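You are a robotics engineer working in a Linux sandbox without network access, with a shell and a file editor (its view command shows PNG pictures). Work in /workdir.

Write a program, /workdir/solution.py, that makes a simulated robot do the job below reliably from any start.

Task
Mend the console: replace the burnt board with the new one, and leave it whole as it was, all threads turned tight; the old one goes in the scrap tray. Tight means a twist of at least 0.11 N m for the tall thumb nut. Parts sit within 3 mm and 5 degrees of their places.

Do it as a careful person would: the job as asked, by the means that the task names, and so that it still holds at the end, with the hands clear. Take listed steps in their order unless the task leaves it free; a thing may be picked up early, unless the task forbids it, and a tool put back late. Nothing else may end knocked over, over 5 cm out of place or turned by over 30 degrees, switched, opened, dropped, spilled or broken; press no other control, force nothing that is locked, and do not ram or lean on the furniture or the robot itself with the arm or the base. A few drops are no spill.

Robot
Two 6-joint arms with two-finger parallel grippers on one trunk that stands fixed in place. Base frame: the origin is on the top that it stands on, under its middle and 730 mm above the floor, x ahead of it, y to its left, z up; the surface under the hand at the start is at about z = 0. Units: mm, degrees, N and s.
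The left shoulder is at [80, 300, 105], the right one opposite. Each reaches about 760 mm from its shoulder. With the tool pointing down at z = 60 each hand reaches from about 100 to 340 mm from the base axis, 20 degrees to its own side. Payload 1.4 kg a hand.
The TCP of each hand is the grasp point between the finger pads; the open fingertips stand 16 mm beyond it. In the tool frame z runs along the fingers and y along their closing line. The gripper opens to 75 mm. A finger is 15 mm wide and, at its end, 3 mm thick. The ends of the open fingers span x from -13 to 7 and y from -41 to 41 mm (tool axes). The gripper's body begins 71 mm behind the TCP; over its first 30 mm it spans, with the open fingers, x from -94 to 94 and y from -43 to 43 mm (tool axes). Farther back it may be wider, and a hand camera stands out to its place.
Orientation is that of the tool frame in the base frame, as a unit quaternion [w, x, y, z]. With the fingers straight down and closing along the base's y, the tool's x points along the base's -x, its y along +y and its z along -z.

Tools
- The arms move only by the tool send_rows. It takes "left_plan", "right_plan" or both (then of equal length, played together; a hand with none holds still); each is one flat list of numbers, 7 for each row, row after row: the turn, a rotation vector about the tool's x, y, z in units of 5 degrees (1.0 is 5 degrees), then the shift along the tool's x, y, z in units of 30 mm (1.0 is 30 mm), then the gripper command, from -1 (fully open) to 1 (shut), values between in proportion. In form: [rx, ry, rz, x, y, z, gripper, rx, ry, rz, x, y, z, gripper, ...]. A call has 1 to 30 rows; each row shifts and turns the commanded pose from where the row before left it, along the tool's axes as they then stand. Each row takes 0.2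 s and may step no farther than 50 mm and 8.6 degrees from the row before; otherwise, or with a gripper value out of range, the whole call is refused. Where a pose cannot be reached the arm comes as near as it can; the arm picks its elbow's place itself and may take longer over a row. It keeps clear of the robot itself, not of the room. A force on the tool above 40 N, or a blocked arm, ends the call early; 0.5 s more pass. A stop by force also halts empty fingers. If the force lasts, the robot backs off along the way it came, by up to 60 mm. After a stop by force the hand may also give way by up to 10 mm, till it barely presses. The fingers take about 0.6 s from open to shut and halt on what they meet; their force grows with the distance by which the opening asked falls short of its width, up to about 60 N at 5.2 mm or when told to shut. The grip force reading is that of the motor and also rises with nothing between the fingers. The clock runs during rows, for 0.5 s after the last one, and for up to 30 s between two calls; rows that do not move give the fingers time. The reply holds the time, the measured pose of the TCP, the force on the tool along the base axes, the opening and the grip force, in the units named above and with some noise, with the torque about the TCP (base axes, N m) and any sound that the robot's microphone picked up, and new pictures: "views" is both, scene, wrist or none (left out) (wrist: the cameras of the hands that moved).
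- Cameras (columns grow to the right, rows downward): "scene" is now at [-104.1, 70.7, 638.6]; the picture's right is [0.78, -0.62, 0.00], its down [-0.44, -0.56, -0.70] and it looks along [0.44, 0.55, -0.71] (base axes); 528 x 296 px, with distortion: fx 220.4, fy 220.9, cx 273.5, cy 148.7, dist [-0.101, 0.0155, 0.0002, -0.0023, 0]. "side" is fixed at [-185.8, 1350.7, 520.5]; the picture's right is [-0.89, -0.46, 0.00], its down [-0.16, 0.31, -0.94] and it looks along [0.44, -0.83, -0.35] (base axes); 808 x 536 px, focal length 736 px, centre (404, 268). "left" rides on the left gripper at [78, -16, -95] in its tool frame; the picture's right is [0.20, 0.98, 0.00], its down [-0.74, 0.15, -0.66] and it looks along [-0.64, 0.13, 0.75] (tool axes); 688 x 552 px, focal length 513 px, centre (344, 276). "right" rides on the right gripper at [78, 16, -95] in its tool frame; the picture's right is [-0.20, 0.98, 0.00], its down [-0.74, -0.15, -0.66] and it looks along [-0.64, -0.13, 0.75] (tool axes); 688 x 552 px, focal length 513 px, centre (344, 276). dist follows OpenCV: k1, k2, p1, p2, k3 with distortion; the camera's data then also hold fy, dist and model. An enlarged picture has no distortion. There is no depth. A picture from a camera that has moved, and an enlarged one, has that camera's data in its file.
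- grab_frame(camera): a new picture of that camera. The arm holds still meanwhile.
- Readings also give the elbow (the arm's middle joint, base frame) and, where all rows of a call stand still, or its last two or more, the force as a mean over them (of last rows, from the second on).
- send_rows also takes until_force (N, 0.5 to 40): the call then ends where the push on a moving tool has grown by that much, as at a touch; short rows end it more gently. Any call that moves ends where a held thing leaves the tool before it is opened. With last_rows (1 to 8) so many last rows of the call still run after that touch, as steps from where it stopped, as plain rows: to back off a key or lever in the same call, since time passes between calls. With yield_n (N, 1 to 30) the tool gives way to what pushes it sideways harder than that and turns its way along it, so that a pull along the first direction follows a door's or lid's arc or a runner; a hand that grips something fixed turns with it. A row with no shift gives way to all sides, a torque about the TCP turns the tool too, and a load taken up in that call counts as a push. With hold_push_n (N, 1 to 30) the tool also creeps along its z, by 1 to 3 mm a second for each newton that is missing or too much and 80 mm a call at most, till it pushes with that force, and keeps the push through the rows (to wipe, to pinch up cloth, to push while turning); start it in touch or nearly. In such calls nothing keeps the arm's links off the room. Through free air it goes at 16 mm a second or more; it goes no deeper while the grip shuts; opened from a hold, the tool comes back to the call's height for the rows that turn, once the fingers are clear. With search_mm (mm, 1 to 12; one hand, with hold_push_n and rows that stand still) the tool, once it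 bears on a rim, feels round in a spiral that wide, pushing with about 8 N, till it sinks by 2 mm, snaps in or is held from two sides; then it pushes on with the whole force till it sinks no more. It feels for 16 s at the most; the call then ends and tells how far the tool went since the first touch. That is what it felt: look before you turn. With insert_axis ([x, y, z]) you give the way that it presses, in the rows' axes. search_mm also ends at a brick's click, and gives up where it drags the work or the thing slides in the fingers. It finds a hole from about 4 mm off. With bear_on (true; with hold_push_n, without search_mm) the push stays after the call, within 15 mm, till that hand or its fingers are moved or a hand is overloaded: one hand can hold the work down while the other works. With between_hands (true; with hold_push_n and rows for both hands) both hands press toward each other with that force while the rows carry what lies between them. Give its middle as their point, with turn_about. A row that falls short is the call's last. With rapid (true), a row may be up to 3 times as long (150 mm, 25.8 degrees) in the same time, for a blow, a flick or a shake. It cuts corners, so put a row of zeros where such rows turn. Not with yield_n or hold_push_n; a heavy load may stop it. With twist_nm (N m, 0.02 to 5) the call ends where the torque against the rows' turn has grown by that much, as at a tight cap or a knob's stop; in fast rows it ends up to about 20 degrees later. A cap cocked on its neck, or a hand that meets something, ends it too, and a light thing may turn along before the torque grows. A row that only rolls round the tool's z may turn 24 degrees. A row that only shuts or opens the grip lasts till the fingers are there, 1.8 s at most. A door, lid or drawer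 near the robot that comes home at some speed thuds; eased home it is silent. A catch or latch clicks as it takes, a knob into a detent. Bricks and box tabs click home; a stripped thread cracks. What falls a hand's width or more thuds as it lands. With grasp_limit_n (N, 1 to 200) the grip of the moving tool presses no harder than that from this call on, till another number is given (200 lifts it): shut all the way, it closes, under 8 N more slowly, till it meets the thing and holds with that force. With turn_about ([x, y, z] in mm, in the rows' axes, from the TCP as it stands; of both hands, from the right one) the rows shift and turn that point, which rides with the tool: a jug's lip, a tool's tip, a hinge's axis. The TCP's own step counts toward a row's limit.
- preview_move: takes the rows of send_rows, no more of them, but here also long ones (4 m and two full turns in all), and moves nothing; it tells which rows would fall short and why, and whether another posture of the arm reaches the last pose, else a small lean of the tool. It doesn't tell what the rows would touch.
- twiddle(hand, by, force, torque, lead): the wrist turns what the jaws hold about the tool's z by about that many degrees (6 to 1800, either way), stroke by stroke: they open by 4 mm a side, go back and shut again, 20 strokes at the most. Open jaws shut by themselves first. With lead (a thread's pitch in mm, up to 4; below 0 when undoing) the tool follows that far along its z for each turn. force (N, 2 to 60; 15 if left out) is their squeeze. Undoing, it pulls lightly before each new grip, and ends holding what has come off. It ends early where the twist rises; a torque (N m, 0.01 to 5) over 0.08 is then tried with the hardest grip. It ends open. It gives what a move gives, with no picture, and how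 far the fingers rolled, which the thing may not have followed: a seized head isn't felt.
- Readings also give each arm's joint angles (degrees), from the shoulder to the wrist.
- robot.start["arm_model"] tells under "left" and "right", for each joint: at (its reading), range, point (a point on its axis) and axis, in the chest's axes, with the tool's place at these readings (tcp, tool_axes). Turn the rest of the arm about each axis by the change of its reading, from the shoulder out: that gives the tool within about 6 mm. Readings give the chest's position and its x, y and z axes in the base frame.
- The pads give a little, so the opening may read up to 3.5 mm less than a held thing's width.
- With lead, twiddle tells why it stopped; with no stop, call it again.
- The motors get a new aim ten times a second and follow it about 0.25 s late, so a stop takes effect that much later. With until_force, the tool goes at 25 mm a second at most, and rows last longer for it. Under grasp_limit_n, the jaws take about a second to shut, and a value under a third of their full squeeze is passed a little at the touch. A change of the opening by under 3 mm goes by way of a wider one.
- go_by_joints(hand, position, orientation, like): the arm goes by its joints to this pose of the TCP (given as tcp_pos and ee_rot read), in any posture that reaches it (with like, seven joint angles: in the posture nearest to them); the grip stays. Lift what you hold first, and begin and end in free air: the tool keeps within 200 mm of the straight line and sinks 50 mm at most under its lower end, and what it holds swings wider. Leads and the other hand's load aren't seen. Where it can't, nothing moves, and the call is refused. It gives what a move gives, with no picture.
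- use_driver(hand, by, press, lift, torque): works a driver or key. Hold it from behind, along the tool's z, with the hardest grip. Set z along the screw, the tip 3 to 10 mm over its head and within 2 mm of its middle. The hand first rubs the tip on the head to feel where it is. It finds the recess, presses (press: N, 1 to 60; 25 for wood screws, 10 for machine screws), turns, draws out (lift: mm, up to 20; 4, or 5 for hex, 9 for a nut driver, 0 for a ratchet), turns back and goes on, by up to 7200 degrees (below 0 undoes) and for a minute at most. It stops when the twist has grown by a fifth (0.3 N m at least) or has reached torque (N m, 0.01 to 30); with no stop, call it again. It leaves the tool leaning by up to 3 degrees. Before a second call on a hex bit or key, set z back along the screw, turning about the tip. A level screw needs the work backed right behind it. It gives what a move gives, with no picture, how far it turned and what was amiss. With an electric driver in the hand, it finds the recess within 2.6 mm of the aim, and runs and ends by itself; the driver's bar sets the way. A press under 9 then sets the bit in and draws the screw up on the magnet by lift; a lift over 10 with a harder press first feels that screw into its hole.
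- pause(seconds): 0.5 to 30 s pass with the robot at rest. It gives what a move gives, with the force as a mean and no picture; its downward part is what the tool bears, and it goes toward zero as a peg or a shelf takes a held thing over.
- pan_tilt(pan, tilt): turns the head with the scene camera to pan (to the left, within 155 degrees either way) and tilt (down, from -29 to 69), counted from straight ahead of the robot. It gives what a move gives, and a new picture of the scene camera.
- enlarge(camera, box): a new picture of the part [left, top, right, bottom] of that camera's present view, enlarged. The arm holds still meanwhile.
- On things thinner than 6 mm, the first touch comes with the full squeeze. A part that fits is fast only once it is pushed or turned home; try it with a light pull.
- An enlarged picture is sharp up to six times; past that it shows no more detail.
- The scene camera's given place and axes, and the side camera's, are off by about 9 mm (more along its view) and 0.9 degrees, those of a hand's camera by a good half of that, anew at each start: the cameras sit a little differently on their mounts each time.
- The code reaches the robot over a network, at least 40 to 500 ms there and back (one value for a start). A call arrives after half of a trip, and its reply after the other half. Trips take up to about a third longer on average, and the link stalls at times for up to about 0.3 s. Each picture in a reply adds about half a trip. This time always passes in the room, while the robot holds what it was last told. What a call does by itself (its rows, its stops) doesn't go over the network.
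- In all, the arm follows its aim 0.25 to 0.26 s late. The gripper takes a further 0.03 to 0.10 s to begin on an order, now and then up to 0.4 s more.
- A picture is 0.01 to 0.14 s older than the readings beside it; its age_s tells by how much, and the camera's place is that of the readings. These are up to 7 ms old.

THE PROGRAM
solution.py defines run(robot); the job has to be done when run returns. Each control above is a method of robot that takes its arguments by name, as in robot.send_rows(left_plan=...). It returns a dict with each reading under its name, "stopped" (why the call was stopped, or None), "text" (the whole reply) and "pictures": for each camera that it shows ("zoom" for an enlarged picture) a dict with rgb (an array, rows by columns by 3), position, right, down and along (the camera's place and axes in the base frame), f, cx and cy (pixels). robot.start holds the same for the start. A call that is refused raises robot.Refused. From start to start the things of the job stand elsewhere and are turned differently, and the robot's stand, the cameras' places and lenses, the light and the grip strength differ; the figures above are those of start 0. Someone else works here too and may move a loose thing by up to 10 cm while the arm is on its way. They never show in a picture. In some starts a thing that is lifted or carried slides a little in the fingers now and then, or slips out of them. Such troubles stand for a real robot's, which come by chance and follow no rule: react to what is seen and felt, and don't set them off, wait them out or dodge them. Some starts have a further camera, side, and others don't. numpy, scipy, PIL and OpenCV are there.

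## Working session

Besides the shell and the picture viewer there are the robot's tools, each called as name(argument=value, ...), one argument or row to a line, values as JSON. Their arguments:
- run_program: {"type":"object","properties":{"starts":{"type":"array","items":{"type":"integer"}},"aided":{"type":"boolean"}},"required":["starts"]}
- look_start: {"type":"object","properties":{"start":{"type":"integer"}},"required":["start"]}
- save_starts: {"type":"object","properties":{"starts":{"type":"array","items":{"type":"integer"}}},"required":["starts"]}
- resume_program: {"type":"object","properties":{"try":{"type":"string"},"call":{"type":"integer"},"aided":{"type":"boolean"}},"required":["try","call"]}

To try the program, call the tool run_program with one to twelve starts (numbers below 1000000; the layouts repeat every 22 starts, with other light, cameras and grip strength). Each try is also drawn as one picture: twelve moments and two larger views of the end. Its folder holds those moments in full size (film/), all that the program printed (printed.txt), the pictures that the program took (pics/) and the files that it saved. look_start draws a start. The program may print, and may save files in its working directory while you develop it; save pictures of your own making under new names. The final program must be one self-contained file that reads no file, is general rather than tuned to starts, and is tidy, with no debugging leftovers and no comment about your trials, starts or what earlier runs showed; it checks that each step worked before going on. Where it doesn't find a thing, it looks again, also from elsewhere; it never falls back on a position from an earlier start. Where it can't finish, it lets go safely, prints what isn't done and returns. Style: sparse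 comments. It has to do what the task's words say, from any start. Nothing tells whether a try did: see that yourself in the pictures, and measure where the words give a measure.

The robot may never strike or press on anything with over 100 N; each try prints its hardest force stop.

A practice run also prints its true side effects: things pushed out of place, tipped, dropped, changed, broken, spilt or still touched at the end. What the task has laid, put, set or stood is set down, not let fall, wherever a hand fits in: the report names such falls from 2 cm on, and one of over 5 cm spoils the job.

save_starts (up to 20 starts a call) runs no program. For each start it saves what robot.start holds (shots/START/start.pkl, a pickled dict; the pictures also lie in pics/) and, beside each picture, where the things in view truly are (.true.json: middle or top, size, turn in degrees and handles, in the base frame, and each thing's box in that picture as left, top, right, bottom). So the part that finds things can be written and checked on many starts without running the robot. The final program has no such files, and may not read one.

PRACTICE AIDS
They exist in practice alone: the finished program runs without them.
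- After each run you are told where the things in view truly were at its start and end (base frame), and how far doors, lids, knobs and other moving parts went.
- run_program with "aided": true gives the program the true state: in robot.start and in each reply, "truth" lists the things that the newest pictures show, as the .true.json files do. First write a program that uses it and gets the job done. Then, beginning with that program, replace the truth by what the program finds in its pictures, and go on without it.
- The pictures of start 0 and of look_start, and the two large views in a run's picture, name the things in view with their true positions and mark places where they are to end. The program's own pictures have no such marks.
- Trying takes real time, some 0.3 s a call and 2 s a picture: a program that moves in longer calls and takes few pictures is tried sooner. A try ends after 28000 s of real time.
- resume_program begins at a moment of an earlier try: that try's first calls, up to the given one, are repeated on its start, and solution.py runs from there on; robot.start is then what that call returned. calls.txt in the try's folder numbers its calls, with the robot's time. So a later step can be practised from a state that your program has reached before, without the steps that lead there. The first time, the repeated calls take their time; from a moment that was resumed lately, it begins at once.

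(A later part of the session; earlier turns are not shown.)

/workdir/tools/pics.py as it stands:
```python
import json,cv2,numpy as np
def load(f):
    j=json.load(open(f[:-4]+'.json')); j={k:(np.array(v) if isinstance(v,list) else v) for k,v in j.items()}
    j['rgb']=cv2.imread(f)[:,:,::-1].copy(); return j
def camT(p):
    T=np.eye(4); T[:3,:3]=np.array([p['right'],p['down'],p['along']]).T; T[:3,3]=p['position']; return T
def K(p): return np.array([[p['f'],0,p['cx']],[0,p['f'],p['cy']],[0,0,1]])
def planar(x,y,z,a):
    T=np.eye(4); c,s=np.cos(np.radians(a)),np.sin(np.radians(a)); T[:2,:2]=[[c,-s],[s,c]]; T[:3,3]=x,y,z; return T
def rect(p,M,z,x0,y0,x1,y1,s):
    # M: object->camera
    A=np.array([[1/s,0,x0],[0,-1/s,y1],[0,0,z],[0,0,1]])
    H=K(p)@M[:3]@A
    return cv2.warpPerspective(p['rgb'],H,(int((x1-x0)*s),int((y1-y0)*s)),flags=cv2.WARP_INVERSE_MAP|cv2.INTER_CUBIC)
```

```bash
cd /workdir && cat src/50_bench.py
```

```text
# The work place

MAT_TOP = 6.0
CELLS = np.arange(-60, 561, 5.0), np.arange(-340, 801, 5.0)
HAND_SPREAD = np.array([3, 0.6, 3, 1, 6, 1])


def on_bench(place):
    return 0 < place[0] < 540 and -300 < place[1] < 740


def sides_of(points):
    return ConvexHull(points[:, :2]).equations


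def outside(sides, points):
    """How far points are outside a convex outline, seen from above."""
    return (np.asarray(points)[..., :2] @ sides[:, :2].T + sides[:, 2]).max(-1)


class Thing:
    """hold: where the pads go; width, squeeze: of the grip; seat: its place in the base; entry: how far above that it meets its guides."""
    angles = (0,)

    def __init__(self, name, shape, hold=None, width=0, squeeze=200, seat=(), entry=0, seated=False):
        self.name, self.squeeze, self.seat, self.entry, self.seated = name, squeeze, at(*seat), entry, seated
        self.pose = self.spot = None
        self.lost = self.askew = False
        self.angle = self.lean = 0
        self.form(shape, hold, width)

    def form(self, shape, hold, width):
        self.shape, self.hold, self.width, self.round = shape, hold, width, shape.period == 1
        low, high = shape.corners.min(0), shape.corners.max(0)
        self.bulk = lattice(*(np.linspace(a, b, int((b - a) / 25) + 2) for a, b in zip(low, high)))
        self.radius, self.height = norm(shape.corners[:, :2], axis=1).max(), high[2]

    def lay(self, angle):
        self.angle = angle

    @property
    def flips(self):
        return (0, 180) if not self.round else (0,) if self.seated else range(0, 360, 30)

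    def grasp(self, flip):
        lean, turn = tipped(self.lean), at(yaw=flip)
        return at(*self.hold) @ (turn @ lean if self.round else lean @ turn) @ at(z=10) @ DOWN

    def covers(self, points, margin, pose=None):
        return outside(sides_of(apply(self.pose if pose is None else pose, self.bulk)), points) < margin


class Nut(Thing):
    """The thumb nut, which may also come to rest on its side or on its head."""
    angles = (0, 77, 180)

    def lay(self, angle):
        self.angle, self.lean = angle, self.lean * (angle > 0)
        height, width = (3.5, 12) if angle > 90 else (17.5 if angle else 15.3, 18.2)
        self.form(nut_shape(angle), apply(nut_lie(angle), [0, 0, height]), width)


class Bench:
    """Knows where the things are, and finds them again."""

    def __init__(self, robot):
        self.robot, self.head = robot, np.array(robot.start['pictures']['scene']['position'])
        self.left, self.right = Arm(robot, 'left'), Arm(robot, 'right')
        self.base = Thing('console', base_shape(), seated=True)
        self.shell = Thing('top shell', shell_shape(), (0, 24, 28.5), 31.5, 200, (0, 0, 24), 4.8, True)
        self.cartridge = Thing('cartridge', cartridge_shape(), (0, 0, 57), 13.5, 40, (0, 24, 12), 46, True)
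        self.nut = Nut('thumb nut', nut_shape(), (0, 0, 15.3), 18.2, 30, (-18, -28, 19.8), 2.8, True)
        self.old = Thing('burnt board', board_shape(True), (-16, -4, 10.5), 19.5, 40, (-38, -28, 14), 8.6, True)
        self.new = Thing('new board', board_shape(False), (-16, -4, 10.5), 19.5, 40, (-38, -28, 14), 8.6)
        self.tray = Thing('scrap tray', tray_shape())
        self.things = [self.base, self.shell, self.cartridge, self.nut, self.old, self.new, self.tray]
        self.head_error, self.mat = np.eye(4), None
        self.grounds = {name: np.zeros([len(c) for c in CELLS], bool) for name in ('mat', 'wood')}

    def others(self, thing):
        return [other for other in self.things if other is not thing and other.pose is not None]

    def move(self, thing, pose):
        thing.pose = pose
        for part in self.things:
            if thing.seated and part.seated:
                part.pose = pose @ inv(thing.seat) @ part.seat

    def seat_of(self, thing):
        return self.base.pose @ thing.seat

    def placed(self, view, thing, pose):
        """The thing, and what is joined to it, as seen from a camera."""
        pose = inv(view.pose) @ pose
        inside = (self.nut, self.old, self.new) if self.shell.seated else ()
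        mates = [t for t in self.things if thing.seated and t.seated and t is not thing and t not in inside]
        return [(thing.shape, pose)] + [(t.shape, pose @ inv(thing.seat) @ t.seat) for t in mates]

    def landmark(self, thing):
        if not thing.seated:
            return thing
        return self.shell if self.shell.seated else self.base

    def headroom(self, points, thing, margin):
        """How far each set of points is above the mat and above all things near it but one."""
        floor = np.full(points.shape[:-1], MAT_TOP)
        for other in self.others(thing):
            floor = np.maximum(floor, other.covers(points, margin) * apply(other.pose, other.bulk)[:, 2].max())
        return (points[..., 2] - floor).min(-1)

    def clearance(self, T, thing):
        """How far the open hand at this pose is from all things but the one it is to hold."""
        fingers = finger_shape(thing.width + 20)
        points = apply(T, np.r_[fingers.points[::4], fingers.corners, GRIPPER_BODY])
        return min((apply(inv(other.pose), points) @ solid.planes[:, :3].T + solid.planes[:, 3]).max(1).min()
                   for other in self.others(thing) for solid in other.shape.solids)

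    def fits(self, arm, thing, T, lift=25):
        """Whether the hand can get to a pose; where it leans, it needs free mat beside it."""
        if tilt_of(T @ DOWN) > 25 and (outside(self.mat, apply(T, GRIPPER_BODY)).max() > 30 or self.clearance(T, thing) < 10):
            return False
        return arm.reaches(T, lift)

    def travel(self, arm, goal):
        """Swings across to a pose: high if the hand is empty, and with a load no higher than it has to."""
        if norm(gap_between(arm.tool, goal)[[0, 1, 3, 4, 5]]) < 25:
            return arm.go(goal, step=12)
        end, step, outline = arm.posture(goal), 16 if arm.held else 28, arm.outline()
        length = norm(np.diff([arm.fk(q)[:2, 3] for q in np.linspace(arm.q, end, 9)], axis=0), axis=1).sum()
        swing = end - arm.q
        count = int(max(length / step, abs(swing[5] - swing[0]) / 6, norm(gap_between(arm.tool, goal)[3:]) / 8)) + 2
        way = np.array([arm.bent(arm.fk(q)) for q in np.linspace(arm.q, end, count)])
        heights = way[:, 2, 3] - self.headroom(np.array([apply(T, outline) for T in way]), arm.held, 18)
        heights += 14 + (0.1 * arm.held.radius if arm.held else 6)
        heights[2:-2] = np.maximum(heights[2:-2], 0 if arm.held else 115)
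        apart = abs(np.arange(count) - np.arange(count)[:, None])
        heights = (heights - np.maximum(apart - 1, 0) * step).max(1)
        way[:, 2, 3] = np.max([heights, way[0, 2, 3] - apart[0] * step, way[-1, 2, 3] - apart[-1] * step], 0)
        arm.go(*way, goal, step=1.5 * step)

    def rest(self, arm):
        if arm.mount is not None:
            self.travel(arm, arm.around(280, 60 if arm is self.left else 0, 155))

    def glance(self, x, y, share=0.48):
        """An enlarged view of the scene camera round a point, which also tells where the bench is bare."""
        dx, dy, dz = np.array([x, y, 0]) - self.head
        pan, tilt = np.degrees(np.arctan2(dy, dx)), min(np.degrees(np.arctan2(-dz, np.hypot(dx, dy))), 68)
        whole = self.robot.pan_tilt(pan=float(pan), tilt=float(tilt))['pictures']['scene']
        self.head, size = np.array(whole['position']), np.array(whole['rgb'].shape[1::-1])
        box = np.r_[size * (1 - share) / 2, size * (1 + share) / 2].astype(int).tolist()
        picture = self.robot.enlarge(camera='scene', box=box)['pictures']['zoom']
        view = View(picture, self.head_error @ camera_pose(picture))
        number, shown = view.place(view.project(apply(inv(view.pose), lattice(*CELLS, [3.0]))))
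        for name, seen in self.grounds.items():
            seen |= (shown & (view.blurred(name, 3).ravel()[number] > 0.5)).reshape(seen.shape)
        return view

    def spot_in(self, view, thing):
        """The likeliest pose of a thing in a view of the scene camera, and its score."""
        z, yaw = MAT_TOP + thing.seated * thing.seat[2, 3], 0 if thing.pose is None else yaw_of(thing.pose)
        placed, best = self.placed(view, thing, at(*view.on_level(view.centre[None], z)[0], yaw)), (None, 0)
        for start in sweep(view, placed, min(400, 2.3e5 / view.f), 5):
            pose, score = fit_colours(view, along_with(placed, start), np.array([8, 8, 0.1, 0.1, 0.1, 8]))
            pose = level(view.pose @ pose)
            if score > best[1] and self.vacant(pose[:3, 3], thing):
                best = pose, score
        return best

    def vacant(self, place, thing):
        alike = (self.old, self.new, self.nut) if thing.lost else [other for other in self.things if other.height > 20]
        return on_bench(place) and (thing.seated or not any(other.covers(place, 0) for other in self.others(thing) if other in alike))

    def patches(self, view, thing):
        """Places on the bench that have the colours of a small thing."""
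        width = int(thing.radius * view.f / 750)
        strength = sum(view.blurred(NAMES[colour], width) for colour in {s.colour for s in thing.shape.solids[:2]})
        peaks = np.argwhere((strength > 0.15) & (strength == cv2.dilate(strength, np.ones((4 * width,) * 2))))
        peaks = peaks[np.argsort(-strength[tuple(peaks.T)])]
        return [place for place in view.on_level(peaks[:, ::-1], MAT_TOP + thing.height / 2) if self.vacant(place, thing)][:3]

    def search(self, things, points):
        """Looks from the head, with the left arm swung to one side or another, until each thing is seen well."""
        best = {thing: (None, 0.5) for thing in things}

        def weigh(view, thing):
            best[thing] = max(best[thing], self.spot_in(view, thing), key=lambda found: found[1])

        self.rest(self.right)
        for radius, bearing in ((350, 105), (370, -10), (230, 60), (350, -70)):
            self.travel(self.left, self.left.around(radius, bearing, 135))
            for view in [self.glance(*point) for point in points]:
                for thing in things:
                    if thing.radius > 50:
                        weigh(view, thing)
                        continue
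                    for place in self.patches(view, thing):
                        if best[thing][1] < 0.67:
                            weigh(self.glance(*place[:2], 0.17), thing)
            if all(score > 0.67 for _, score in best.values()):
                break
        for thing, (pose, _) in best.items():
            if pose is None:
                raise Trouble(f'the {thing.name} is nowhere to be seen')
            self.move(thing, pose)

    def tilt_doubt(self, arm, thing):
        return 0.2 if thing is self.nut else 5 if thing.askew else arm.bend_doubt

    def fit(self, arm, thing, view, guess, reach):
        """A thing's pose in a camera, with the share of its edges that were met; one board doesn't pass for the other."""
        tilt, twin = self.tilt_doubt(arm, thing), {self.old: self.new, self.new: self.old}.get(thing)
        pose, share = locate(view, self.placed(view, thing, guess), np.array([8, 8, 4 + 4 * thing.askew, tilt, tilt, 5]), reach)
        if pose is None or (tilt_of(view.pose @ pose) > 3 + 3 * tilt and not thing.askew):
            return None, 0
        if twin and resemblance(view, [(twin.shape, pose)]) > resemblance(view, [(thing.shape, pose)]):
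            return None, 0
        return pose, share

    def see(self, arm, thing, view=None, reach=0):
        """Fits a thing in a view of the hand; tells how far it was from where it was expected, or None."""
        view = view or arm.look()
        if arm.held:
            self.see_held(arm, view)
            view.hide(arm.held.shape, inv(arm.mount) @ arm.in_hand)
        if thing is self.tray:
            view.hide(self.cartridge.shape, inv(view.pose) @ self.cartridge.pose, 12)
            pose, share = locate_tray(view, thing.pose), 0
        else:
            pose, share = self.fit(arm, thing, view, thing.pose, reach)
        if pose is None:
            return None
        if share > 0.7 and thing is not self.nut and not thing.askew:
            arm.level_by(view.pose @ pose)
            arm.bend_doubt = 0.8
        before, pose = thing.pose, arm.tool @ arm.mount @ pose
        self.move(thing, pose if thing.askew else level(pose))
        return norm(gap_between(before, thing.pose)[[0, 1, 5]])

    def see_held(self, arm, view):
        """Sees how the held thing sits between the fingers, where it may have slid."""
        thing, best = arm.held, 0
        grasp = thing.grasp(180 * (arm.in_hand[1, 1] < 0))
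        flat = inv(grasp @ twist(untwist(inv(arm.in_hand @ grasp)) * [1, 0, 1, 0, 1, 0]))
        for slide in (0, 6, 12, 18, -6):
            pose, share = locate(view, [(thing.shape, inv(arm.mount) @ at(z=slide) @ flat)], HAND_SPREAD)
            if pose is not None and share > best:
                arm.in_hand, best = arm.mount @ pose, share + 0.08 * (slide == 0)
            if best > 0.75:
                break

    def scan(self, arm, thing):
        """Looks over the whole view for a loose thing, however it lies and whatever it lies on; tells whether it is there."""
        view, found = arm.look(), []
        for angle, z in lattice(thing.angles, [MAT_TOP, MAT_TOP + 30]):
            thing.lay(angle)
            pose, share = self.fit(arm, thing, view, at(*thing.pose[:2, 3], z, yaw_of(thing.pose)), 150)
            if share > 0.6:
                found.append((share, angle, view.pose @ pose))
        _, angle, thing.pose = max(found, key=lambda fit: fit[0], default=(0, 0, thing.pose))
        thing.lay(angle)
        return bool(found) and self.see(arm, thing, view) is not None

    def lookout(self, arm, thing, roll):
        radius, bearing = arm.polar(arm.around(*arm.polar(thing.pose), 0, roll) @ at(30))
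        return arm.around(np.clip(radius, 180, 350), np.clip(bearing, -110, 110), 135, roll)

    def hunt(self, arm, thing):
        """Looks for a thing from higher up and from several sides, and then with the head."""
        arm.opening = 0 if arm.held else 75
        for tries in range(3):
            if tries:
                self.search([thing], [thing.pose[:2, 3]])
                if arm is self.right:
                    self.rest(self.left)
            for roll in (0, 80, -80):
                self.travel(arm, self.lookout(arm, thing, roll))
                loose = not thing.seated and thing is not self.tray
                if self.scan(arm, thing) if loose else self.see(arm, thing, reach=150) is not None:
                    return
        raise Trouble(f'the hand does not find the {thing.name}')

    def sighted(self, arm, thing, pose):
        """Goes to a pose; tells whether the thing shows where it was expected, and if not, finds it."""
        mark = self.landmark(thing)
        self.travel(arm, pose)
        moved = self.see(arm, mark, reach=120)
        if moved is None:
            self.hunt(arm, mark)
        return moved is not None and moved < 12

    def find(self, arm, thing, pose):
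        """Brings the hand to pose(), which depends on where the thing is."""
        if not any(self.sighted(arm, thing, pose()) for _ in range(5)):
            raise Trouble(f'the hand does not get near the {thing.name}')

    def misfit(self, arm, thing, sunk=0.0):
        """How far a part is off its seat, measured against the console in one picture; None if it doesn't show there."""
        view, seated, thing.seated = arm.look(), thing.seated, True
        if thing is not self.shell:
            self.see(arm, self.landmark(self.base), view)
            view.pose = arm.tool @ arm.mount
        tilt = 0.3 if thing is self.nut else 3
        seat = raised(self.seat_of(thing), -sunk)
        placed = [(thing.shape, inv(view.pose) @ seat), *self.placed(view, thing, self.seat_of(thing))[1:]]
        pose, _ = locate(view, placed, np.array([3, 3, 3, tilt, tilt, 3]))
        thing.seated = seated
        return None if pose is None else untwist(inv(seat) @ view.pose @ pose)

    def outline_mat(self):
        _, labels, stats, _ = cv2.connectedComponentsWithStats(cv2.erode(np.uint8(self.grounds['mat']), np.ones((3, 3))))
        if stats[1:, 4].max(initial=0) < 1000:
            raise Trouble('the mat is nowhere to be seen')
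        self.mat = sides_of(lattice(*CELLS)[labels.ravel() == 1 + stats[1:, 4].argmax()])

    def free_spot(self, thing, near, suits):
        """A bare place with room round it, for which suits(pose) holds; small things stay on the mat."""
        cells = lattice(*CELLS, [0.0])
        mat = np.uint8(outside(self.mat, cells) < 1).reshape(self.grounds['mat'].shape)
        bare = cv2.morphologyEx(mat | self.grounds['wood'], cv2.MORPH_CLOSE, np.ones((7, 7))) if thing is self.shell else mat.copy()
        for other in self.others(thing):
            for pose in (other.pose, other.spot):
                if pose is not None:
                    margin = 25 if self.cartridge in (thing, other) else 15 if other is self.new else 5
                    bare[other.covers(cells, margin, pose).reshape(bare.shape)] = 0
        room = 5 * distance_transform_edt(np.pad(bare, 1))[1:-1, 1:-1]
        spots, options = cells[(cells % 15 == 0).all(1) & (room.ravel() > 0)], []
        for yaw in yaw_of(near) + np.arange(0, 360, 20):
            index = ((spots[:, None] + apply(at(yaw=yaw), thing.bulk[thing.bulk[:, 2] < 1]) - cells[0]) / 5).round().astype(int)
            index = tuple(index[..., k].clip(0, room.shape[k] - 1) for k in (0, 1))
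            margin = room[index].min(1)
            score = np.minimum(margin, 35) - 0.1 * norm(spots[:, :2] - near[:2, 3], axis=1) - 8 * (mat[index].min(1) == 0)
            score -= 0.03 * abs(wrap(yaw - yaw_of(near)))
            options += [(s, (*p[:2], MAT_TOP, yaw)) for s, p, m in zip(score, spots, margin) if m > 12]
        for _, spot in sorted(options, reverse=True):
            if self.left.polar(at(*spot))[0] > 200 and suits(at(*spot)):
                return at(*spot)
        raise Trouble(f'there is no room for the {thing.name}')
```

```bash
cd /workdir && cat src/55_hands.py src/60_job.py
```

```text
# Handling

LEAN = 35


class Handler(Bench):
    """Picks things up, sets them down and fits them into the console."""

    def flips(self, arm, thing, *poses):
        """The ways round in which the hand can hold a thing at all these poses, the easiest first."""
        def effort(flip):
            grasps = [pose @ thing.grasp(flip) for pose in poses]
            cramped = 0 if thing.seated else max(5 - self.clearance(grasps[0], thing), 0)
            return max(abs(arm.roll(grasp)) for grasp in grasps) + 50 * cramped

        return sorted((flip for flip in thing.flips if all(self.fits(arm, thing, pose @ thing.grasp(flip)) for pose in poses)), key=effort)

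    def clasp(self, arm, thing, flip):
        """Shuts the fingers, which centres the thing between them; tells whether they hold it."""
        before = inv(thing.pose @ thing.grasp(flip)) @ arm.tool
        arm.grip(0, thing.squeeze)
        if abs(arm.gap - thing.width) < 3:
            arm.held, arm.in_hand = thing, inv(thing.grasp(0 if thing.round else flip) @ twist(untwist(before) * [1, 0, 1, 0, 1, 0]))
        else:
            arm.grip(thing.width + 20)
            arm.go(raised(arm.tool, 30), step=8)
        return arm.held is thing

    def take(self, arm, thing, flip):
        """One try at closing the fingers on a thing; it ends early if the thing isn't where it was expected."""
        def grasp(height=0):
            return raised(thing.pose @ thing.grasp(flip), height)

        arm.opening = 75 if thing.height > 30 else 50
        if not self.sighted(arm, thing, grasp(42)):
            return False
        arm.opening = thing.width + 20
        arm.go(grasp(16), step=8)
        arm.settle(grasp(16), 1.5)
        moved = self.see(arm, self.landmark(thing))
        if moved is None or moved > 6:
            arm.go(raised(arm.tool, 26))
            return False
        arm.go(grasp(), step=4)
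        arm.settle(grasp(), 1.2, 3)
        return self.clasp(arm, thing, flip)

    def grab(self, thing, *later):
        """Takes a thing in the left hand so that it can go to the later poses, bringing it nearer first if need be."""
        for _ in range(10):
            flips = self.flips(self.left, thing, thing.pose, *later)
            if not flips:
                self.bring(thing)
            elif self.take(self.left, thing, flips[0]):
                return
        raise Trouble(f'the fingers do not get hold of the {thing.name}')

    def bring(self, thing):
        arm = self.left if self.flips(self.left, thing, thing.pose) else self.right
        flips = self.flips(arm, thing, thing.pose)
        if thing.seated or not flips:
            raise Trouble(f'the {thing.name} is out of reach')
        if arm is self.right:
            self.rest(self.left)
        if arm.mount is None:
            arm.calibrate()
        if self.take(arm, thing, flips[0]):
            self.lift(arm)
            self.put_aside(arm)
        if arm is self.right and (thing.spot is None or self.flips(self.left, thing, thing.pose)):
            self.rest(arm)

    def lift(self, arm):
        """Draws the held thing straight up, pulling harder step by step if it sticks."""
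        thing, start = arm.held, arm.tool
        for pull in (8, 16, 24, 32, 42):
            arm.go(raised(start, pull), step=4, learn=0)
            if arm.tool[2, 3] - start[2, 3] > 5:
                break
        else:
            raise Trouble(f'the {thing.name} does not come loose')
        height = max(12 + thing.seated * thing.entry, arm.tool[2, 3] - start[2, 3])
        thing.seated = thing.askew = False
        arm.go(raised(start, height), step=5)

    def release(self, arm):
        thing = arm.held
        thing.pose = self.seat_of(thing) if thing.seated else level(arm.tool @ arm.in_hand)
        arm.relax()
        arm.held = None
        arm.grip(thing.width + 16)
        arm.go(raised(arm.tool, 34), step=8)

    def set_down(self, arm, pose):
        """Lowers the held thing until it is borne, and lets go; tells whether the place was clear for that."""
        thing = arm.held
        self.travel(arm, raised(pose @ inv(arm.in_hand), 15 + 0.1 * thing.radius))
        self.see_held(arm, arm.look())
        goal = pose @ inv(arm.in_hand)
        arm.go(raised(goal, 11), step=5)
        above = arm.touch(goal, 18)
        if above is None or above > 10:
            arm.go(raised(goal, 40), step=8)
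            return False
        self.release(arm)
        thing.askew = thing is self.shell
        if self.see(arm, thing) is None:
            thing.lost = True
            self.recover(arm, thing)
        return True

    def put_aside(self, arm):
        thing = arm.held
        seats = [] if thing is self.nut else [self.seat_of(thing)]

        def suits(pose):
            farther = at(yaw=self.left.polar(pose)[1])[:3, 0] * (35 if arm is self.right else 0)
            return self.fits(arm, thing, pose @ inv(arm.in_hand), 45) and all(
                self.flips(self.left, thing, at(*farther) @ pose @ at(yaw=turn), *seats) for turn in (-12, 12))

        for _ in range(3):
            spot = self.free_spot(thing, arm.tool @ arm.in_hand, suits)
            if self.set_down(arm, spot):
                thing.spot = None
                return
            blocked = Thing('obstacle', thing.shape)
            blocked.pose = spot
            self.things.append(blocked)
        raise Trouble(f'there is no clear place for the {thing.name}')

    def recover(self, arm, thing):
        """Finds a thing that has fallen, on its seat or anywhere round about."""
        fell = thing.pose
        arm.go(raised(arm.tool, 25), step=8)
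        arm.grip(60)
        if norm((fell - self.seat_of(thing))[:2, 3]) < 12 and not thing.angle:
            self.travel(arm, raised(self.seat_of(thing) @ inv(arm.in_hand), 45))
            off = self.misfit(arm, thing)
            if off is not None and (abs(off) < [3, 3, 6, 4, 4, 5]).all():
                thing.pose, thing.seated, thing.lost = self.seat_of(thing), True, False
                return
        thing.pose, thing.askew = at(*fell[:2, 3], MAT_TOP, yaw_of(fell)), True
        self.hunt(arm, thing)
        thing.lost = False

    def regroup(self):
        """After trouble: sets down what the hands hold and finds what has fallen."""
        for arm in (self.right, self.left):
            if arm.held and arm.held.seated:
                self.release(arm)
            elif arm.held:
                self.put_aside(arm)
            for thing in self.things:
                if thing.lost and (arm is self.left or self.left.polar(thing.pose)[0] > 430) and arm.mount is not None:
                    self.recover(arm, thing)
        self.rest(self.right)

    def stand_up(self, nut):
        """Rights the nut if it has toppled: the hand takes it leaning one way, and sets it down leaning the other."""
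        arm = self.left
        for _ in range(6):
            if not nut.angle:
                return
            nut.lean = LEAN
            if not self.flips(arm, nut, nut.pose):
                nut.lean = 0
            self.grab(nut)
            self.lift(arm)
            if nut.lean:
                angle = nut.angle - 2 * LEAN
                arm.in_hand = arm.in_hand @ nut_lie(nut.angle) @ inv(nut_lie(angle))
                nut.lay(angle)
            nut.lean = LEAN * (nut.angle > 45)
            self.put_aside(arm)
            self.hunt(arm, nut)
        raise Trouble(f'the {nut.name} does not stay upright')

    def above_seat(self, height, x=0.0, y=0.0):
        return self.seat_of(self.left.held) @ at(x, y, height) @ inv(self.left.in_hand)

    def feel_in(self, home):
        """Lines the held thing up above its seat and feels it in; home() takes it the rest of the way and tells whether it went."""
        arm, thing = self.left, self.left.held
        entry = thing.entry

        def off():
            return untwist(inv(self.seat_of(thing)) @ arm.tool @ arm.in_hand)

        for height in (14, 8, 4, 3, 3, 3, 3):
            arm.go(self.above_seat(entry + height), step=4 if height < 10 else 10)
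            if thing is self.shell:
                self.see_held(arm, arm.look())
            else:
                self.see(arm, self.landmark(self.base))
            if height < 5 and norm(off()[:2]) < 0.7 + 0.006 * thing.radius and abs(off()[5]) < 1:
                break
        arm.go(self.above_seat(entry - 4), step=2, learn=0, rest=2)
        for quarter in range(10):
            if off()[2] < entry - 1.5:
                break
            ways, radius = np.radians(90 * quarter + np.array([30, 60, 90])), 1.2 + 0.3 * quarter
            arm.go(*[self.above_seat(entry - 4, radius * np.cos(way), radius * np.sin(way)) for way in ways], step=2, learn=0)
        if (off()[2] < entry - 1.5 or thing in (self.shell, self.nut)) and home():
            return True
        arm.go(raised(arm.tool, entry + 5 - off()[2]), step=4, learn=0)
        return False

    def insert(self, home):
        thing = self.left.held
        for _ in range(6):
            self.find(self.left, self.landmark(self.base), lambda: self.above_seat(thing.entry + 20))
            if self.feel_in(home):
                return
        raise Trouble(f'the {thing.name} does not go into its place')


# The job

SWING = 102
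THREAD = 4.2
TWIST = 0.17
SHELL_SHIFTS = [(0, 0), (2.5, 0), (-2.5, 0), (0, 2.5), (0, -2.5), (3, 3), (-3, -3), (3, -3), (-3, 3)]


class Repair(Handler):
    def survey(self):
        arm, shell, points = self.left, self.shell, [(300, 20), (300, 420)]
        arm.calibrate()
        self.search([shell], points)
        guess = shell.pose
        self.hunt(arm, shell)
        error = (shell.pose - guess)[:2, 3]
        if norm(error) < 50:
            self.head_error = at(*error) @ self.head_error
        for seen in self.grounds.values():
            seen[:] = False
        self.search([self.new, self.tray], points)
        self.glance(120, 120)
        self.outline_mat()
        shell.spot = self.free_spot(shell, shell.pose, lambda pose: self.flips(arm, shell, raised(pose, 20), shell.pose))

    def set_aside(self, thing):
        self.grab(thing)
        self.lift(self.left)
        self.put_aside(self.left)

    def face_nut(self, roll):
        """Takes the nut's seat, which is at the top of the thread, to be turned so that the hand holds it at this roll."""
        nut = self.nut
        nut.seat = at(*nut.seat[:3, 3], self.left.polar(self.seat_of(nut))[1] + roll - yaw_of(self.base.pose))
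        self.move(self.base, self.base.pose)

    def stroke(self, axis, angle, rise=0.0, **options):
        """Turns the tool about the upright axis of a pose."""
        arm, start, count = self.left, inv(axis) @ self.left.tool, int(abs(angle) / 7.5) + 1
        path = [arm.posture(axis @ at(z=share * rise, yaw=share * angle) @ start) for share in np.arange(1, count + 1) / count]
        return arm.follow(path, learn=0, **options)

    def regrip(self, roll):
        """Lets go of the nut on its stud, swings back and takes it again."""
        arm, nut = self.left, self.nut
        self.face_nut(roll)
        arm.relax()
        arm.held = None
        arm.grip(38)
        arm.go(raised(arm.tool, 8), step=8, learn=0)
        path = arm.line([raised(nut.pose @ nut.grasp(0), 8)], turn=18)
        arm.follow(path + path[-1:], rapid=True, learn=0)
        moved = self.see(arm, self.base)
        if moved is not None and moved < 8:
            self.face_nut(roll)
            arm.go(nut.pose @ nut.grasp(0), step=4)
            arm.settle(nut.pose @ nut.grasp(0), 1.3, 3)
            if self.clasp(arm, nut, 0):
                return
        arm.go(raised(arm.tool, 25), step=8)
        self.grab(nut)

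    def nut_comes_off(self):
        arm = self.left
        rise = -arm.push(-7)
        if rise > 2 or arm.force[2] > -4:
            rise -= arm.push(-7)
        return rise > 6

    def unscrew(self):
        arm, nut = self.left, self.nut
        if not nut.seated:
            nut.lean = 0
            return self.set_aside(nut)
        self.face_nut(-SWING)
        self.grab(nut)
        for _ in range(30):
            self.stroke(level(arm.tool @ arm.in_hand), SWING - arm.roll(arm.tool), 2.5)
            if self.nut_comes_off():
                nut.seated = False
                return self.put_aside(arm)
            self.regrip(-SWING)
        raise Trouble('the thumb nut does not come off')

    def place_in_tray(self):
        """A pose for the burnt board in the tray, as near its middle as the hand can get."""
        arm, tray = self.left, self.tray
        outward = at(yaw=arm.polar(tray.pose)[1])[:3, 0]
        for shift in (0, 12, 20):
            poses = [at(*tray.pose[:3, 3] + shift * outward + 4 * UP, yaw_of(tray.pose) + turn) for turn in range(0, 360, 30)]
            for pose in sorted(poses, key=lambda pose: abs(arm.roll(pose @ inv(arm.in_hand))) + 200 * abs((inv(tray.pose) @ pose)[0, 1])):
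                if tray.covers(apply(pose, self.old.bulk), -9).all() and arm.reaches(pose @ inv(arm.in_hand)):
                    return pose
        raise Trouble('the scrap tray is out of reach')

    def scrap(self):
        arm, old, tray = self.left, self.old, self.tray
        self.hunt(arm, tray)
        if tray.covers(old.pose[:3, 3], -25):
            return
        self.grab(old)
        self.lift(arm)
        self.find(arm, tray, lambda: raised(self.place_in_tray() @ inv(arm.in_hand), 36))
        if not self.set_down(arm, self.place_in_tray()) or not tray.covers(old.pose[:3, 3], -15):
            raise Trouble('the burnt board does not lie in the tray')

    def fetch(self, thing):
        self.grab(thing, self.seat_of(thing))
        self.lift(self.left)

    def press(self, depth):
        """Sinks the held thing onto its seat and presses; tells how far above the seat it stays."""
        arm = self.left
        goal = self.seat_of(arm.held) @ inv(arm.in_hand)
        arm.go(raised(goal, -depth), step=2, learn=0, rest=3)
        return arm.tool[2, 3] - goal[2, 3]

    def snaps(self):
        self.left.sound = ''
        for depth in (18, 26):
            if self.press(depth) < 5 and 'snap' in self.left.sound:
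                return True
        return False

    def check(self, thing, within, sunk=0.0):
        """Lets go of a part that has gone in, and sees that it sits right."""
        arm = self.left
        thing.seated = True
        self.release(arm)
        for _ in range(3):
            off = self.misfit(arm, thing, sunk)
            if off is not None and (abs(off) < within).all():
                return
            arm.go(raised(arm.tool @ at(12), 8))
        thing.seated, thing.lost = False, True
        raise Trouble(f'the {thing.name} does not sit right')

    def fit_board(self):
        self.fetch(self.new)
        self.insert(lambda: self.press(4) < 2.5)
        self.check(self.new, [2, 2, 2.5, 3, 3, 3])

    def nut_catches(self):
        arm = self.left
        arm.push(3)
        self.stroke(level(arm.tool @ arm.in_hand), -SWING - arm.roll(arm.tool), -4, rest=2, twist_nm=0.1)
        return not self.nut_comes_off()

    def tighten(self, idle):
        """One stroke on the nut; tells whether it has got tight. idle gathers the torque that the wrist reads by itself."""
        arm = self.left
        arm.push(3)
        axis = level(arm.tool @ arm.in_hand)
        stopped = self.stroke(axis, -SWING - arm.roll(arm.tool), -4, rest=2, twist_nm=0.1)
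        if not stopped and len(idle) < 7:
            idle.append(arm.torque)
        elif stopped or arm.torque > np.median(idle) + 0.1:
            twists = [0, 0]
            while arm.roll(arm.tool) > -SWING - 5 and len(twists) < 60:
                self.stroke(axis, -5, rest=2)
                twists.append(arm.torque - np.median(idle))
                if np.mean(twists[-3:]) > TWIST:
                    return True
        return False

    def start_nut(self):
        nut = self.nut
        self.stand_up(nut)
        self.grab(nut)
        self.lift(self.left)
        if nut.angle:
            raise Trouble('the thumb nut has toppled')
        self.face_nut(SWING)
        self.insert(self.nut_catches)
        nut.seated = True
        self.regrip(SWING)

    def fasten(self):
        arm, nut = self.left, self.nut
        if nut.seated:
            self.face_nut(SWING)
            self.grab(nut)
        else:
            self.start_nut()
        idle = [0.05]
        for _ in range(25):
            if self.tighten(idle):
                return self.check(nut, [3, 3, 2.2, 3, 3, 180], THREAD)
            self.regrip(SWING)
        raise Trouble('the thumb nut does not get tight')

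    def close_shell(self):
        """The shell hides the base, so the empty hand first measures the base from the very pose that it will come back to."""
        arm, shell, base = self.left, self.shell, self.base
        if shell.seated:
            self.set_aside(shell)
        flips = self.flips(arm, shell, shell.pose, self.seat_of(shell)) or self.flips(arm, shell, self.seat_of(shell)) or [0]
        arm.opening = 75
        self.find(arm, base, lambda: raised(self.seat_of(shell) @ shell.grasp(flips[0]), 15))
        arm.go(raised(self.seat_of(shell) @ shell.grasp(flips[0]), 4), step=5)
        self.see(arm, base)
        known, bend = base.pose, arm.bend
        self.fetch(shell)
        self.find(arm, base, lambda: self.above_seat(64, y=-90))
        if norm(gap_between(known, base.pose)[[0, 1, 5]]) > 11:
            raise Trouble('the console has been moved')
        arm.bend = bend
        self.move(base, known)
        self.travel(arm, self.above_seat(20))
        for shift in SHELL_SHIFTS:
            self.move(base, known @ at(*shift))
            if self.feel_in(self.snaps):
                return self.check(shell, [10, 10, 4, 3, 3, 4])
        raise Trouble('the top shell does not snap on')

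    def insert_cartridge(self):
        self.fetch(self.cartridge)
        self.insert(self.snaps)
        self.check(self.cartridge, [3, 3, 2.5, 4, 4, 4])

    def steps(self):
        return [
            ('find the parts', self.survey),
            ('take the cartridge out', lambda: self.set_aside(self.cartridge)),
            ('take the top shell off', lambda: self.set_aside(self.shell)),
            ('undo the thumb nut', self.unscrew),
            ('put the burnt board in the scrap tray', self.scrap),
            ('fit the new board', self.fit_board),
            ('turn the thumb nut tight', self.fasten),
            ('put the top shell on', self.close_shell),
            ('put the cartridge in', self.insert_cartridge),
            ('take the hands away', lambda: self.rest(self.left)),
        ]

    def attempt(self, step):
        """Does a step, beginning it again after trouble; gives the last trouble if it doesn't succeed."""
        trouble = None
        for _ in range(6):
            try:
                if trouble:
                    self.regroup()
                step()
                return None
            except (Trouble, self.robot.Refused) as error:
                trouble = error
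        return trouble

    def give_up(self):
        for arm in (self.right, self.left):
            with suppress(Trouble, self.robot.Refused):
                if arm.held and not arm.held.seated:
                    self.put_aside(arm)
            with suppress(Trouble, self.robot.Refused):
                if arm.held:
                    arm.touch(arm.tool, 150)
                    self.release(arm)
                self.rest(arm)


def run(robot):
    job = Repair(robot)
    steps = job.steps()
    for number, (_, step) in enumerate(steps):
        trouble = job.attempt(step)
        if trouble:
            job.give_up()
            print(f'Stopped because {trouble}. Not done: {"; ".join(name for name, _ in steps[number:])}.')
            return
```

```bash
cd /workdir && cat tools/build.sh tools/dev.py; ls tools; cat tools/hooks.py 2>/dev/null
```

```text
#!/bin/bash
# build.sh final | dev [first last runfolder [patchfile]]
cd /workdir; cat src/*.py > solution.py
if [ "$1" != final ]; then cat tools/hooks.py >> solution.py; echo "FIRST,LAST,STATE=${2:-0},${3:-99},'${4:+/workdir/runs/$4/state$2.pkl}'" >> solution.py
echo "PATCH='''$([ -n "$5" ] && cat $5)'''" >> solution.py; fi
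python3 -m py_compile solution.py
import sys,os,pickle,glob,json
sys.path.insert(0,'/workdir/tools')
for f in sorted(glob.glob('/workdir/src/*.py')): exec(compile(open(f).read(),f,'exec'))
from pics import load,rect
np.set_printoptions(precision=2,suppress=True,linewidth=200)
def overlay(view,shape,pose,others=(),g=.7,im=None,s=1):
    if im is None: im=cv2.resize((255*(view.rgb/255.)**g).astype(np.uint8),None,fx=s,fy=s,interpolation=cv2.INTER_CUBIC)
    idx,ac,st=visible_edges(view,[(shape,pose),*others])
    if len(idx):
      px=view.project(apply(pose,shape.points[idx])); o,w=find_edges(view,px,ac,st,3); ok=((abs(o)<1.3)&(w>0)).any(1)
      for p,k in zip(px,ok): cv2.circle(im,tuple(np.round(((p+.5)*s-.5)*8).astype(int).tolist()),8,(0,255,0) if k else (255,0,255),-1,cv2.LINE_AA,3)
    return im
def grid(ims,cols,out='/workdir/view/a.png',w=None):
    if w: ims=[cv2.resize(i,(w,int(i.shape[0]*w/i.shape[1])),interpolation=cv2.INTER_AREA) for i in ims]
    h=max(i.shape[0] for i in ims); w=max(i.shape[1] for i in ims); W=np.zeros((h*((len(ims)+cols-1)//cols),w*cols,3),np.uint8)
    for k,i in enumerate(ims): W[h*(k//cols):h*(k//cols)+i.shape[0],w*(k%cols):w*(k%cols)+i.shape[1]]=i
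    cv2.imwrite(out,W[:,:,::-1])
def fit_params(build,par,free,views,poses,spread,others=None,reaches=(6,4,3,2),psig=3.,extra=None,group=None,backdrop='mat',keep=None,quiet=False,spacing=2.):
    """Joint edge fit of shape parameters and poses. build(par,i)->solids; group[i]=pose index of view i"""
    par=dict(par); p0=dict(par); poses=list(poses); P0=list(poses); n=len(poses); m=len(free)
    if group is None: group=list(range(n))
    if extra is None: extra=[0]*len(views)
    for reach in reaches:
        H=np.zeros((m+6*n,m+6*n)); g=np.zeros(m+6*n); tot=[]; cache={}
        for i,v in enumerate(views):
            if extra[i] not in cache:
                S=Shape(build(par,extra[i]),spacing); dS=[]
                for k in free:
                    so=build(dict(par,**{k:par[k]+.01}),extra[i]); D=[]
                    for a,b in zip(S.solids,so):
                        for (a0,a1),(b0,b1) in zip(a.edges,b.edges):
                            L=norm(a1-a0)
                            if L>.05:
                                q=max(1,round(L/spacing)); t=(np.arange(q)[:,None]+.5)/q; D.append(((b0-a0)*(1-t)+(b1-a1)*t)/.01)
                    dS.append(np.concatenate(D))
                cache[extra[i]]=S,(np.stack(dS,2) if m else np.zeros((len(S.points),3,0)))
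            S,dS=cache[extra[i]]; gi=group[i]; P=poses[gi]
            idx,ac,st=visible_edges(v,[(S,P),*(others(i,P) if others else ())])
            if keep is not None: k=keep(S.points[idx]); idx,ac,st=idx[k],ac[k],st[k]
            if len(idx)<5: tot.append(0); continue
            pts=S.points[idx]; o,w=find_edges(v,v.project(apply(P,pts)),ac,st,reach)
            W=w/(1+(o/(.5*reach))**2)**2; pk=np.arange(len(idx)),W.argmax(1); o=o[pk]; W=W[pk]; tot.append(((abs(o)<1)&(W>0)).mean())
            J=np.einsum('nk,nkj->nj',ac,pixel_jacobian(v,P,pts)); Jp=np.einsum('nj,njk->nk',J[:,:3],dS[idx])
            A=np.c_[Jp,J]; ii=np.r_[:m,m+6*gi:m+6*gi+6]
            H[np.ix_(ii,ii)]+=A.T*W@A; g[ii]+=A.T*W@o
        for gi in range(n):
            ii=np.arange(m+6*gi,m+6*gi+6); k=1/np.square(spread,dtype=float); H[ii,ii]+=k; g[ii]-=k*untwist(inv(P0[gi])@poses[gi])
        H[range(m),range(m)]+=1/psig**2; g[:m]-=np.array([par[k]-p0[k] for k in free])/psig**2
        x=np.linalg.solve(H,g)
        for j,k in enumerate(free): par[k]+=x[j]
        poses=[P@twist(x[m+6*i:m+6*i+6]) for i,P in enumerate(poses)]
    sd=np.sqrt(np.diag(inv(H)))
    if not quiet: print(', '.join(f'{k}={par[k]:.2f}({sd[j]:.2f})' for j,k in enumerate(free))); print('share',np.array(tot))
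    return par,poses
def logs(run):
    """picture file -> log entry (matched by content)"""
    L=pickle.load(open(f'/workdir/runs/{run}/log.pkl','rb')); out={}
    for f in sorted(glob.glob(f'/workdir/runs/{run}/pics/*_left.png')+glob.glob(f'/workdir/runs/{run}/pics/*_right.png')):
        p=load(f); c=f.split('_')[-1][:-4]
        for l in L:
            if c in l.get('pictures',{}) and np.array_equal(l['pictures'][c]['rgb'][:20],p['rgb'][:20]): out[os.path.basename(f)[:-4]]=l
    return out
def mosaic(views,poses,z,x0,y0,x1,y1,s,g=.6,ticks=10,how='median'):
    A=np.array([[1/s,0,x0],[0,-1/s,y1],[0,0,z],[0,0,1]]); st=[]
    for v,M in zip(views,poses):
        H=np.array([[v.f,0,v.centre[0]],[0,v.f,v.centre[1]],[0,0,1]])@M[:3]@A; sz=(int((x1-x0)*s),int((y1-y0)*s))
        im=cv2.warpPerspective(v.rgb,H,sz,flags=cv2.WARP_INVERSE_MAP|cv2.INTER_CUBIC).astype(np.float32)
        m=cv2.warpPerspective((~v.hidden).astype(np.uint8),H,sz,flags=cv2.WARP_INVERSE_MAP|cv2.INTER_NEAREST); im[m==0]=np.nan; st.append(im.astype(np.float16))
    import warnings; warnings.simplefilter('ignore')
    im=np.concatenate([np.nan_to_num((np.nanmedian if how=='median' else np.nanmean)(np.array([a[r:r+50] for a in st],np.float32),0)) for r in range(0,sz[1],50)]); im=(255*(im/255)**g).astype(np.uint8).copy()
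    for x in range(int(np.ceil(x0/ticks)*ticks),int(x1),ticks): u=int((x-x0)*s); cv2.line(im,(u,0),(u,8),(255,255,0)); cv2.putText(im,str(x),(u-8,20),0,.35,(255,255,0))
    for y in range(int(np.ceil(y0/ticks)*ticks),int(y1),ticks): u=int((y1-y)*s); cv2.line(im,(0,u),(8,u),(255,255,0)); cv2.putText(im,str(y),(10,u+4),0,.35,(255,255,0))
    return im
NOM={'left':twist(np.array([78.1,-16.4,-94.5,-34.31,-28.0,74.72])),'right':twist(np.array([78.1,16.4,-94.5,-29.46,-36.24,96.82]))}
MOUNTS={(k//2,['left','right'][k%2]):inv(p) for k,p in enumerate(pickle.load(open('/workdir/view/mounts.pkl','rb'))[1])}
def mask(v,gap,mount):
    m=np.zeros(v.hidden.shape,np.uint8); m[-60:]=1
    for s in finger_shape(gap).solids: cv2.fillConvexPoly(m,cv2.convexHull(v.project(apply(inv(mount),s.corners)).astype(np.int32)),1)
    v.hidden=cv2.dilate(m,np.ones((9,9)))>0; return v
def crop(f,x,y,w,s,g=.6,h=None):
    rgb=load(f)['rgb'] if isinstance(f,str) else f
    return cv2.resize((255*(rgb[y:y+(h or w),x:x+w]/255.)**g).astype(np.uint8),None,fx=s,fy=s,interpolation=cv2.INTER_CUBIC)
def colours(views,shapes,poses,acc=None):
    acc={} if acc is None else acc
    for v,S,P in zip(views,shapes,poses):
        px=np.stack(np.meshgrid(np.arange(0,v.size[0],3),np.arange(0,v.size[1],3)),-1); d,n,c,it,ow=cast(v.rays(px.reshape(-1,2)),[(S,P)])
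        up=n@P[:3,2]; lab=np.where(it<0,-1,c*2+(up<.7)).reshape(px.shape[:2]).astype(np.float32)
        ok=(cv2.erode(lab,np.ones((3,3)))==cv2.dilate(lab,np.ones((3,3))))&(lab>=0)&~v.hidden[::3,::3]
        for l in np.unique(lab[ok]).astype(int): acc.setdefault(NAMES[l//2]+['','|side'][l%2],[]).append(v.rgb[::3,::3][ok&(lab==l)])
    return acc
def report(acc):
    for k,a in sorted(acc.items()):
        a=np.concatenate(a); f=features(a); print(f'{k:14s}',len(a),np.median(a,0),'f',np.median(f,0),'10%',np.percentile(f,10,0),'90%',np.percentile(f,90,0))
SHAPES={'console':base_shape(),'top shell':shell_shape(),'cartridge':cartridge_shape(),'thumb nut':nut_shape(),'burnt board':board_shape(True),'new board':board_shape(False),'scrap tray':tray_shape()}
SHAPES.update({f'thumb nut@{a}':nut_shape(a) for a in (7,77,110,180)})
def case(run,k):
    d=pickle.load(open(f'/workdir/runs/{run}/fit/{k:03d}.pkl','rb')); rgb=cv2.imdecode(d['jpg'],1)
    v=View(dict(rgb=rgb,f=d['f'],cx=d['centre'][0]+.5,cy=d['centre'][1]+.5),d['pose']); v.hidden=np.unpackbits(d['hidden'])[:rgb.shape[0]*rgb.shape[1]].reshape(rgb.shape[:2])>0
    d['names']=[n for n,p in d['placed']]; d['placed']=[(SHAPES[n],p) for n,p in d['placed']]; return v,d
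arm0.py
ba.py
base0.py
base1.py
build.sh
cases.py
dev.py
hooks.py
kin.py
lg
lint.py
pics.py
plan.py
plot.py
refit.py
reg_hand.py
reg_head.py
s0.py
sheet.py
sub.py
truth.py
vias.py
zooms.py


# ---- dev hooks
import pickle, sys, os, traceback
np.set_printoptions(precision=1, suppress=True, linewidth=220)
CALLS=[0]; NOW=[0.0]; LOG=[]; SHOT=[0]
def say(*a): print(f'{NOW[0]:6.1f} c{CALLS[0]}',*a,file=open('log.txt','a'))
class Spy:
    def __init__(s,robot): s.__dict__['r']=robot
    def __getattr__(s,k):
        f=getattr(s.r,k)
        if k in('start','Refused'): return f
        def g(**kw):
            try: r=f(**kw)
            except Exception as e: say('EXC',k,e); raise
            CALLS[0]+=1; NOW[0]=r.get('t',NOW[0])
            if r.get('truth') and r.get('pictures'):
                say('      truth',*[f"{t['name'].split()[-1][:5]}{np.array(t['centre']).round(1).tolist()}{t.get('yaw',0):.0f}" for t in r['truth'] if 'centre' in t and t['name'].split()[-1] in('nut','base','board')])
            odd={a:v for a,v in r.items() if not(a.startswith(('left_','right_','chest','head','left joints','right joints','stopped in')) or a in('t','text','truth','pictures')) and v}
            if odd: say('  !',k,odd)
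            return r
        return g
def wrapm(cls,name,show):
    f=getattr(cls,name)
    def g(self,*a,**k):
        r=f(self,*a,**k); show(self,r,*a,**k); return r
    setattr(cls,name,g)
def P(T): return None if T is None else np.r_[T[:3,3],yaw_of(T)]
def TP(T): return np.r_[T[:3,3],yaw_of(T@DOWN),(T@DOWN)[:2,2]*57.3]
_follow=Arm.follow
def follow(self,path,**k):
    r=_follow(self,path,**k); e=gap_between(self.fk(path[-1]),self.reading)
    LOG.append(dict(t=NOW[0],call=CALLS[0],aim=self.aim.copy(),q=self.q.copy(),goal=path[-1],force=self.force,torque=self.torque,gap=self.gap,tool=self.tool,leads=self.leads.copy()))
    say('    mv',sys._getframe(1).f_code.co_name,len(path),TP(self.tool),'err',e,'F',self.force,'M',self.torque,'gap',self.gap)
    return r
Arm.follow=follow
wrapm(Arm,'grip',lambda s,r,*a,**k:say('   grip',a,s.gap,TP(s.tool)))
wrapm(Arm,'touch',lambda s,r,*a,**k:say('   touch',r))
wrapm(Arm,'calibrate',lambda s,r:say(' mount',untwist(inv(twist(np.array(MOUNTS[s.hand])))@s.mount)))
def draw(view,placed,tag):
    im=(255*(view.rgb/255.)**.7).astype(np.uint8).copy(); shape,pose=placed[0]
    idx,ac,st=visible_edges(view,placed)
    if len(idx):
        px=view.project(apply(pose,shape.points[idx])); o,w=find_edges(view,px,ac,st,3); ok=((abs(o)<1.3)&(w>0)).any(1)
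        for p,k in zip(px,ok): cv2.circle(im,tuple(np.round(p*8).astype(int).tolist()),7,(0,255,0) if k else (255,0,255),-1,cv2.LINE_AA,3)
    cv2.putText(im,tag,(5,im.shape[0]-10),0,.7,(255,255,0),2); os.makedirs('fit',exist_ok=True)
    cv2.imwrite(f'fit/{SHOT[0]:03d}.jpg',im[:,:,::-1]); SHOT[0]+=1
JOB=[None]
def nm(shape): return next((t.name+(f'@{t.angle:.0f}' if t.angle else '') for t in JOB[0].things if t.shape is shape),'?')
_locate=locate
def locate(view,placed,spread,reach=0):
    pose,share=_locate(view,placed,spread,reach); n=nm(placed[0][0])
    say(f'  fit#{SHOT[0]}',n,'NONE' if pose is None else f'{share:.2f} {untwist(inv(placed[0][1])@pose)}')
    os.makedirs('fit',exist_ok=True)
    pickle.dump(dict(jpg=cv2.imencode('.png',view.rgb)[1],f=view.f,centre=view.centre,pose=view.pose,hidden=np.packbits(view.hidden),placed=[(nm(s),p) for s,p in placed],spread=spread,reach=reach,found=pose,share=share,call=CALLS[0]),open(f'fit/{SHOT[0]:03d}.pkl','wb'))
    draw(view,placed if pose is None else along_with(placed,pose),f'{SHOT[0]} c{CALLS[0]} {n} '+('NONE' if pose is None else f'{share:.2f}'))
    return pose,share
def _spot(s,r,view,thing):
    say('  spot',thing.name,P(r[0]),round(r[1],2))
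wrapm(Bench,'spot_in',_spot)
wrapm(Bench,'scan',lambda s,r,arm,t:say('  SCAN',t.name,r,t.angle,P(t.pose)))
wrapm(Bench,'see',lambda s,r,arm,thing,*a,**k:say('  see',thing.name,P(thing.pose),None if r is None else round(r,1),'bend',arm.bend[:2]))
wrapm(Bench,'see_held',lambda s,r,arm,*a:say('  HELD off',untwist(inv(s.seat_of(arm.held))@arm.tool@arm.in_hand),'inhand',untwist(inv(arm.in_hand@arm.held.grasp(180*(arm.in_hand[1,1]<0))))))
def _tr(self,*a): Exception.__init__(self,*a); say('TROUBLE',*a,[f.name for f in traceback.extract_stack()[-12:-1] if f.name not in('g','follow','attempt','run')])
Trouble.__init__=_tr
for _n in('hunt','recover','regroup','bring','give_up','search','put_aside','insert','regrip','stand_up','feel_in'):
    def _pre(n=_n):
        f=getattr(Repair,n)
        def g(self,*a,**k):
            say(' >',n,*[getattr(x,'name',getattr(x,'hand','')) for x in a]); return f(self,*a,**k)
        setattr(Repair,n,g)
    _pre()
wrapm(Bench,'misfit',lambda s,r,arm,t:say('  MISFIT',t.name,r))
wrapm(Bench,'free_spot',lambda s,r,thing,*a:say(' spot for',thing.name,P(r)))
_steps=Repair.steps
def steps(self):
    JOB[0]=self; out=[('regroup',self.regroup)] if PATCH else []
    for k,(name,f) in enumerate(_steps(self)):
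        def g(k=k,name=name,f=f):
            say('STEP',k,name); save(self,k)
            try: f()
            finally: pickle.dump(LOG,open('log.pkl','wb'))
        if FIRST<=k<=LAST: out.append((name,g))
    return out
Repair.steps=steps
def save(job,k):
    arms={a.hand:{x:(v.name if isinstance(v,Thing) else v) for x,v in a.__dict__.items() if x!='robot'} for a in (job.left,job.right)}
    th={t.name:{x:v for x,v in t.__dict__.items() if x in('pose','seated','spot','seat','lost','askew','angle','lean')} for t in job.things}
    rest={x:v for x,v in job.__dict__.items() if not isinstance(v,(Arm,Thing,Spy)) and x!='things'}
    pickle.dump((arms,th,rest,CALLS[0],{x:job.robot.start[x] for x in job.robot.start if x!='truth'}),open(f'state{k}.pkl','wb'))
_run=run
def run(robot):
    spy=Spy(robot)
    if STATE:
        arms,th,rest,CALLS[0],st=pickle.load(open(STATE,'rb')); spy.__dict__['start']=st; _init=Repair.__init__
        def init(job,r):
            _init(job,r); job.__dict__.update(rest)
            for t in job.things: t.__dict__.update(th[t.name]); t.lay(t.angle)
            for a in (job.left,job.right):
                a.__dict__.update(arms[a.hand]); a.held=next((t for t in job.things if t.name==a.held),None)
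            exec(PATCH,dict(globals(),job=job,now=robot.start,L=job.left))
        Repair.__init__=init
    try: _run(spy)
    except Exception: say('CRASH',traceback.format_exc()); raise
    say('END')
```

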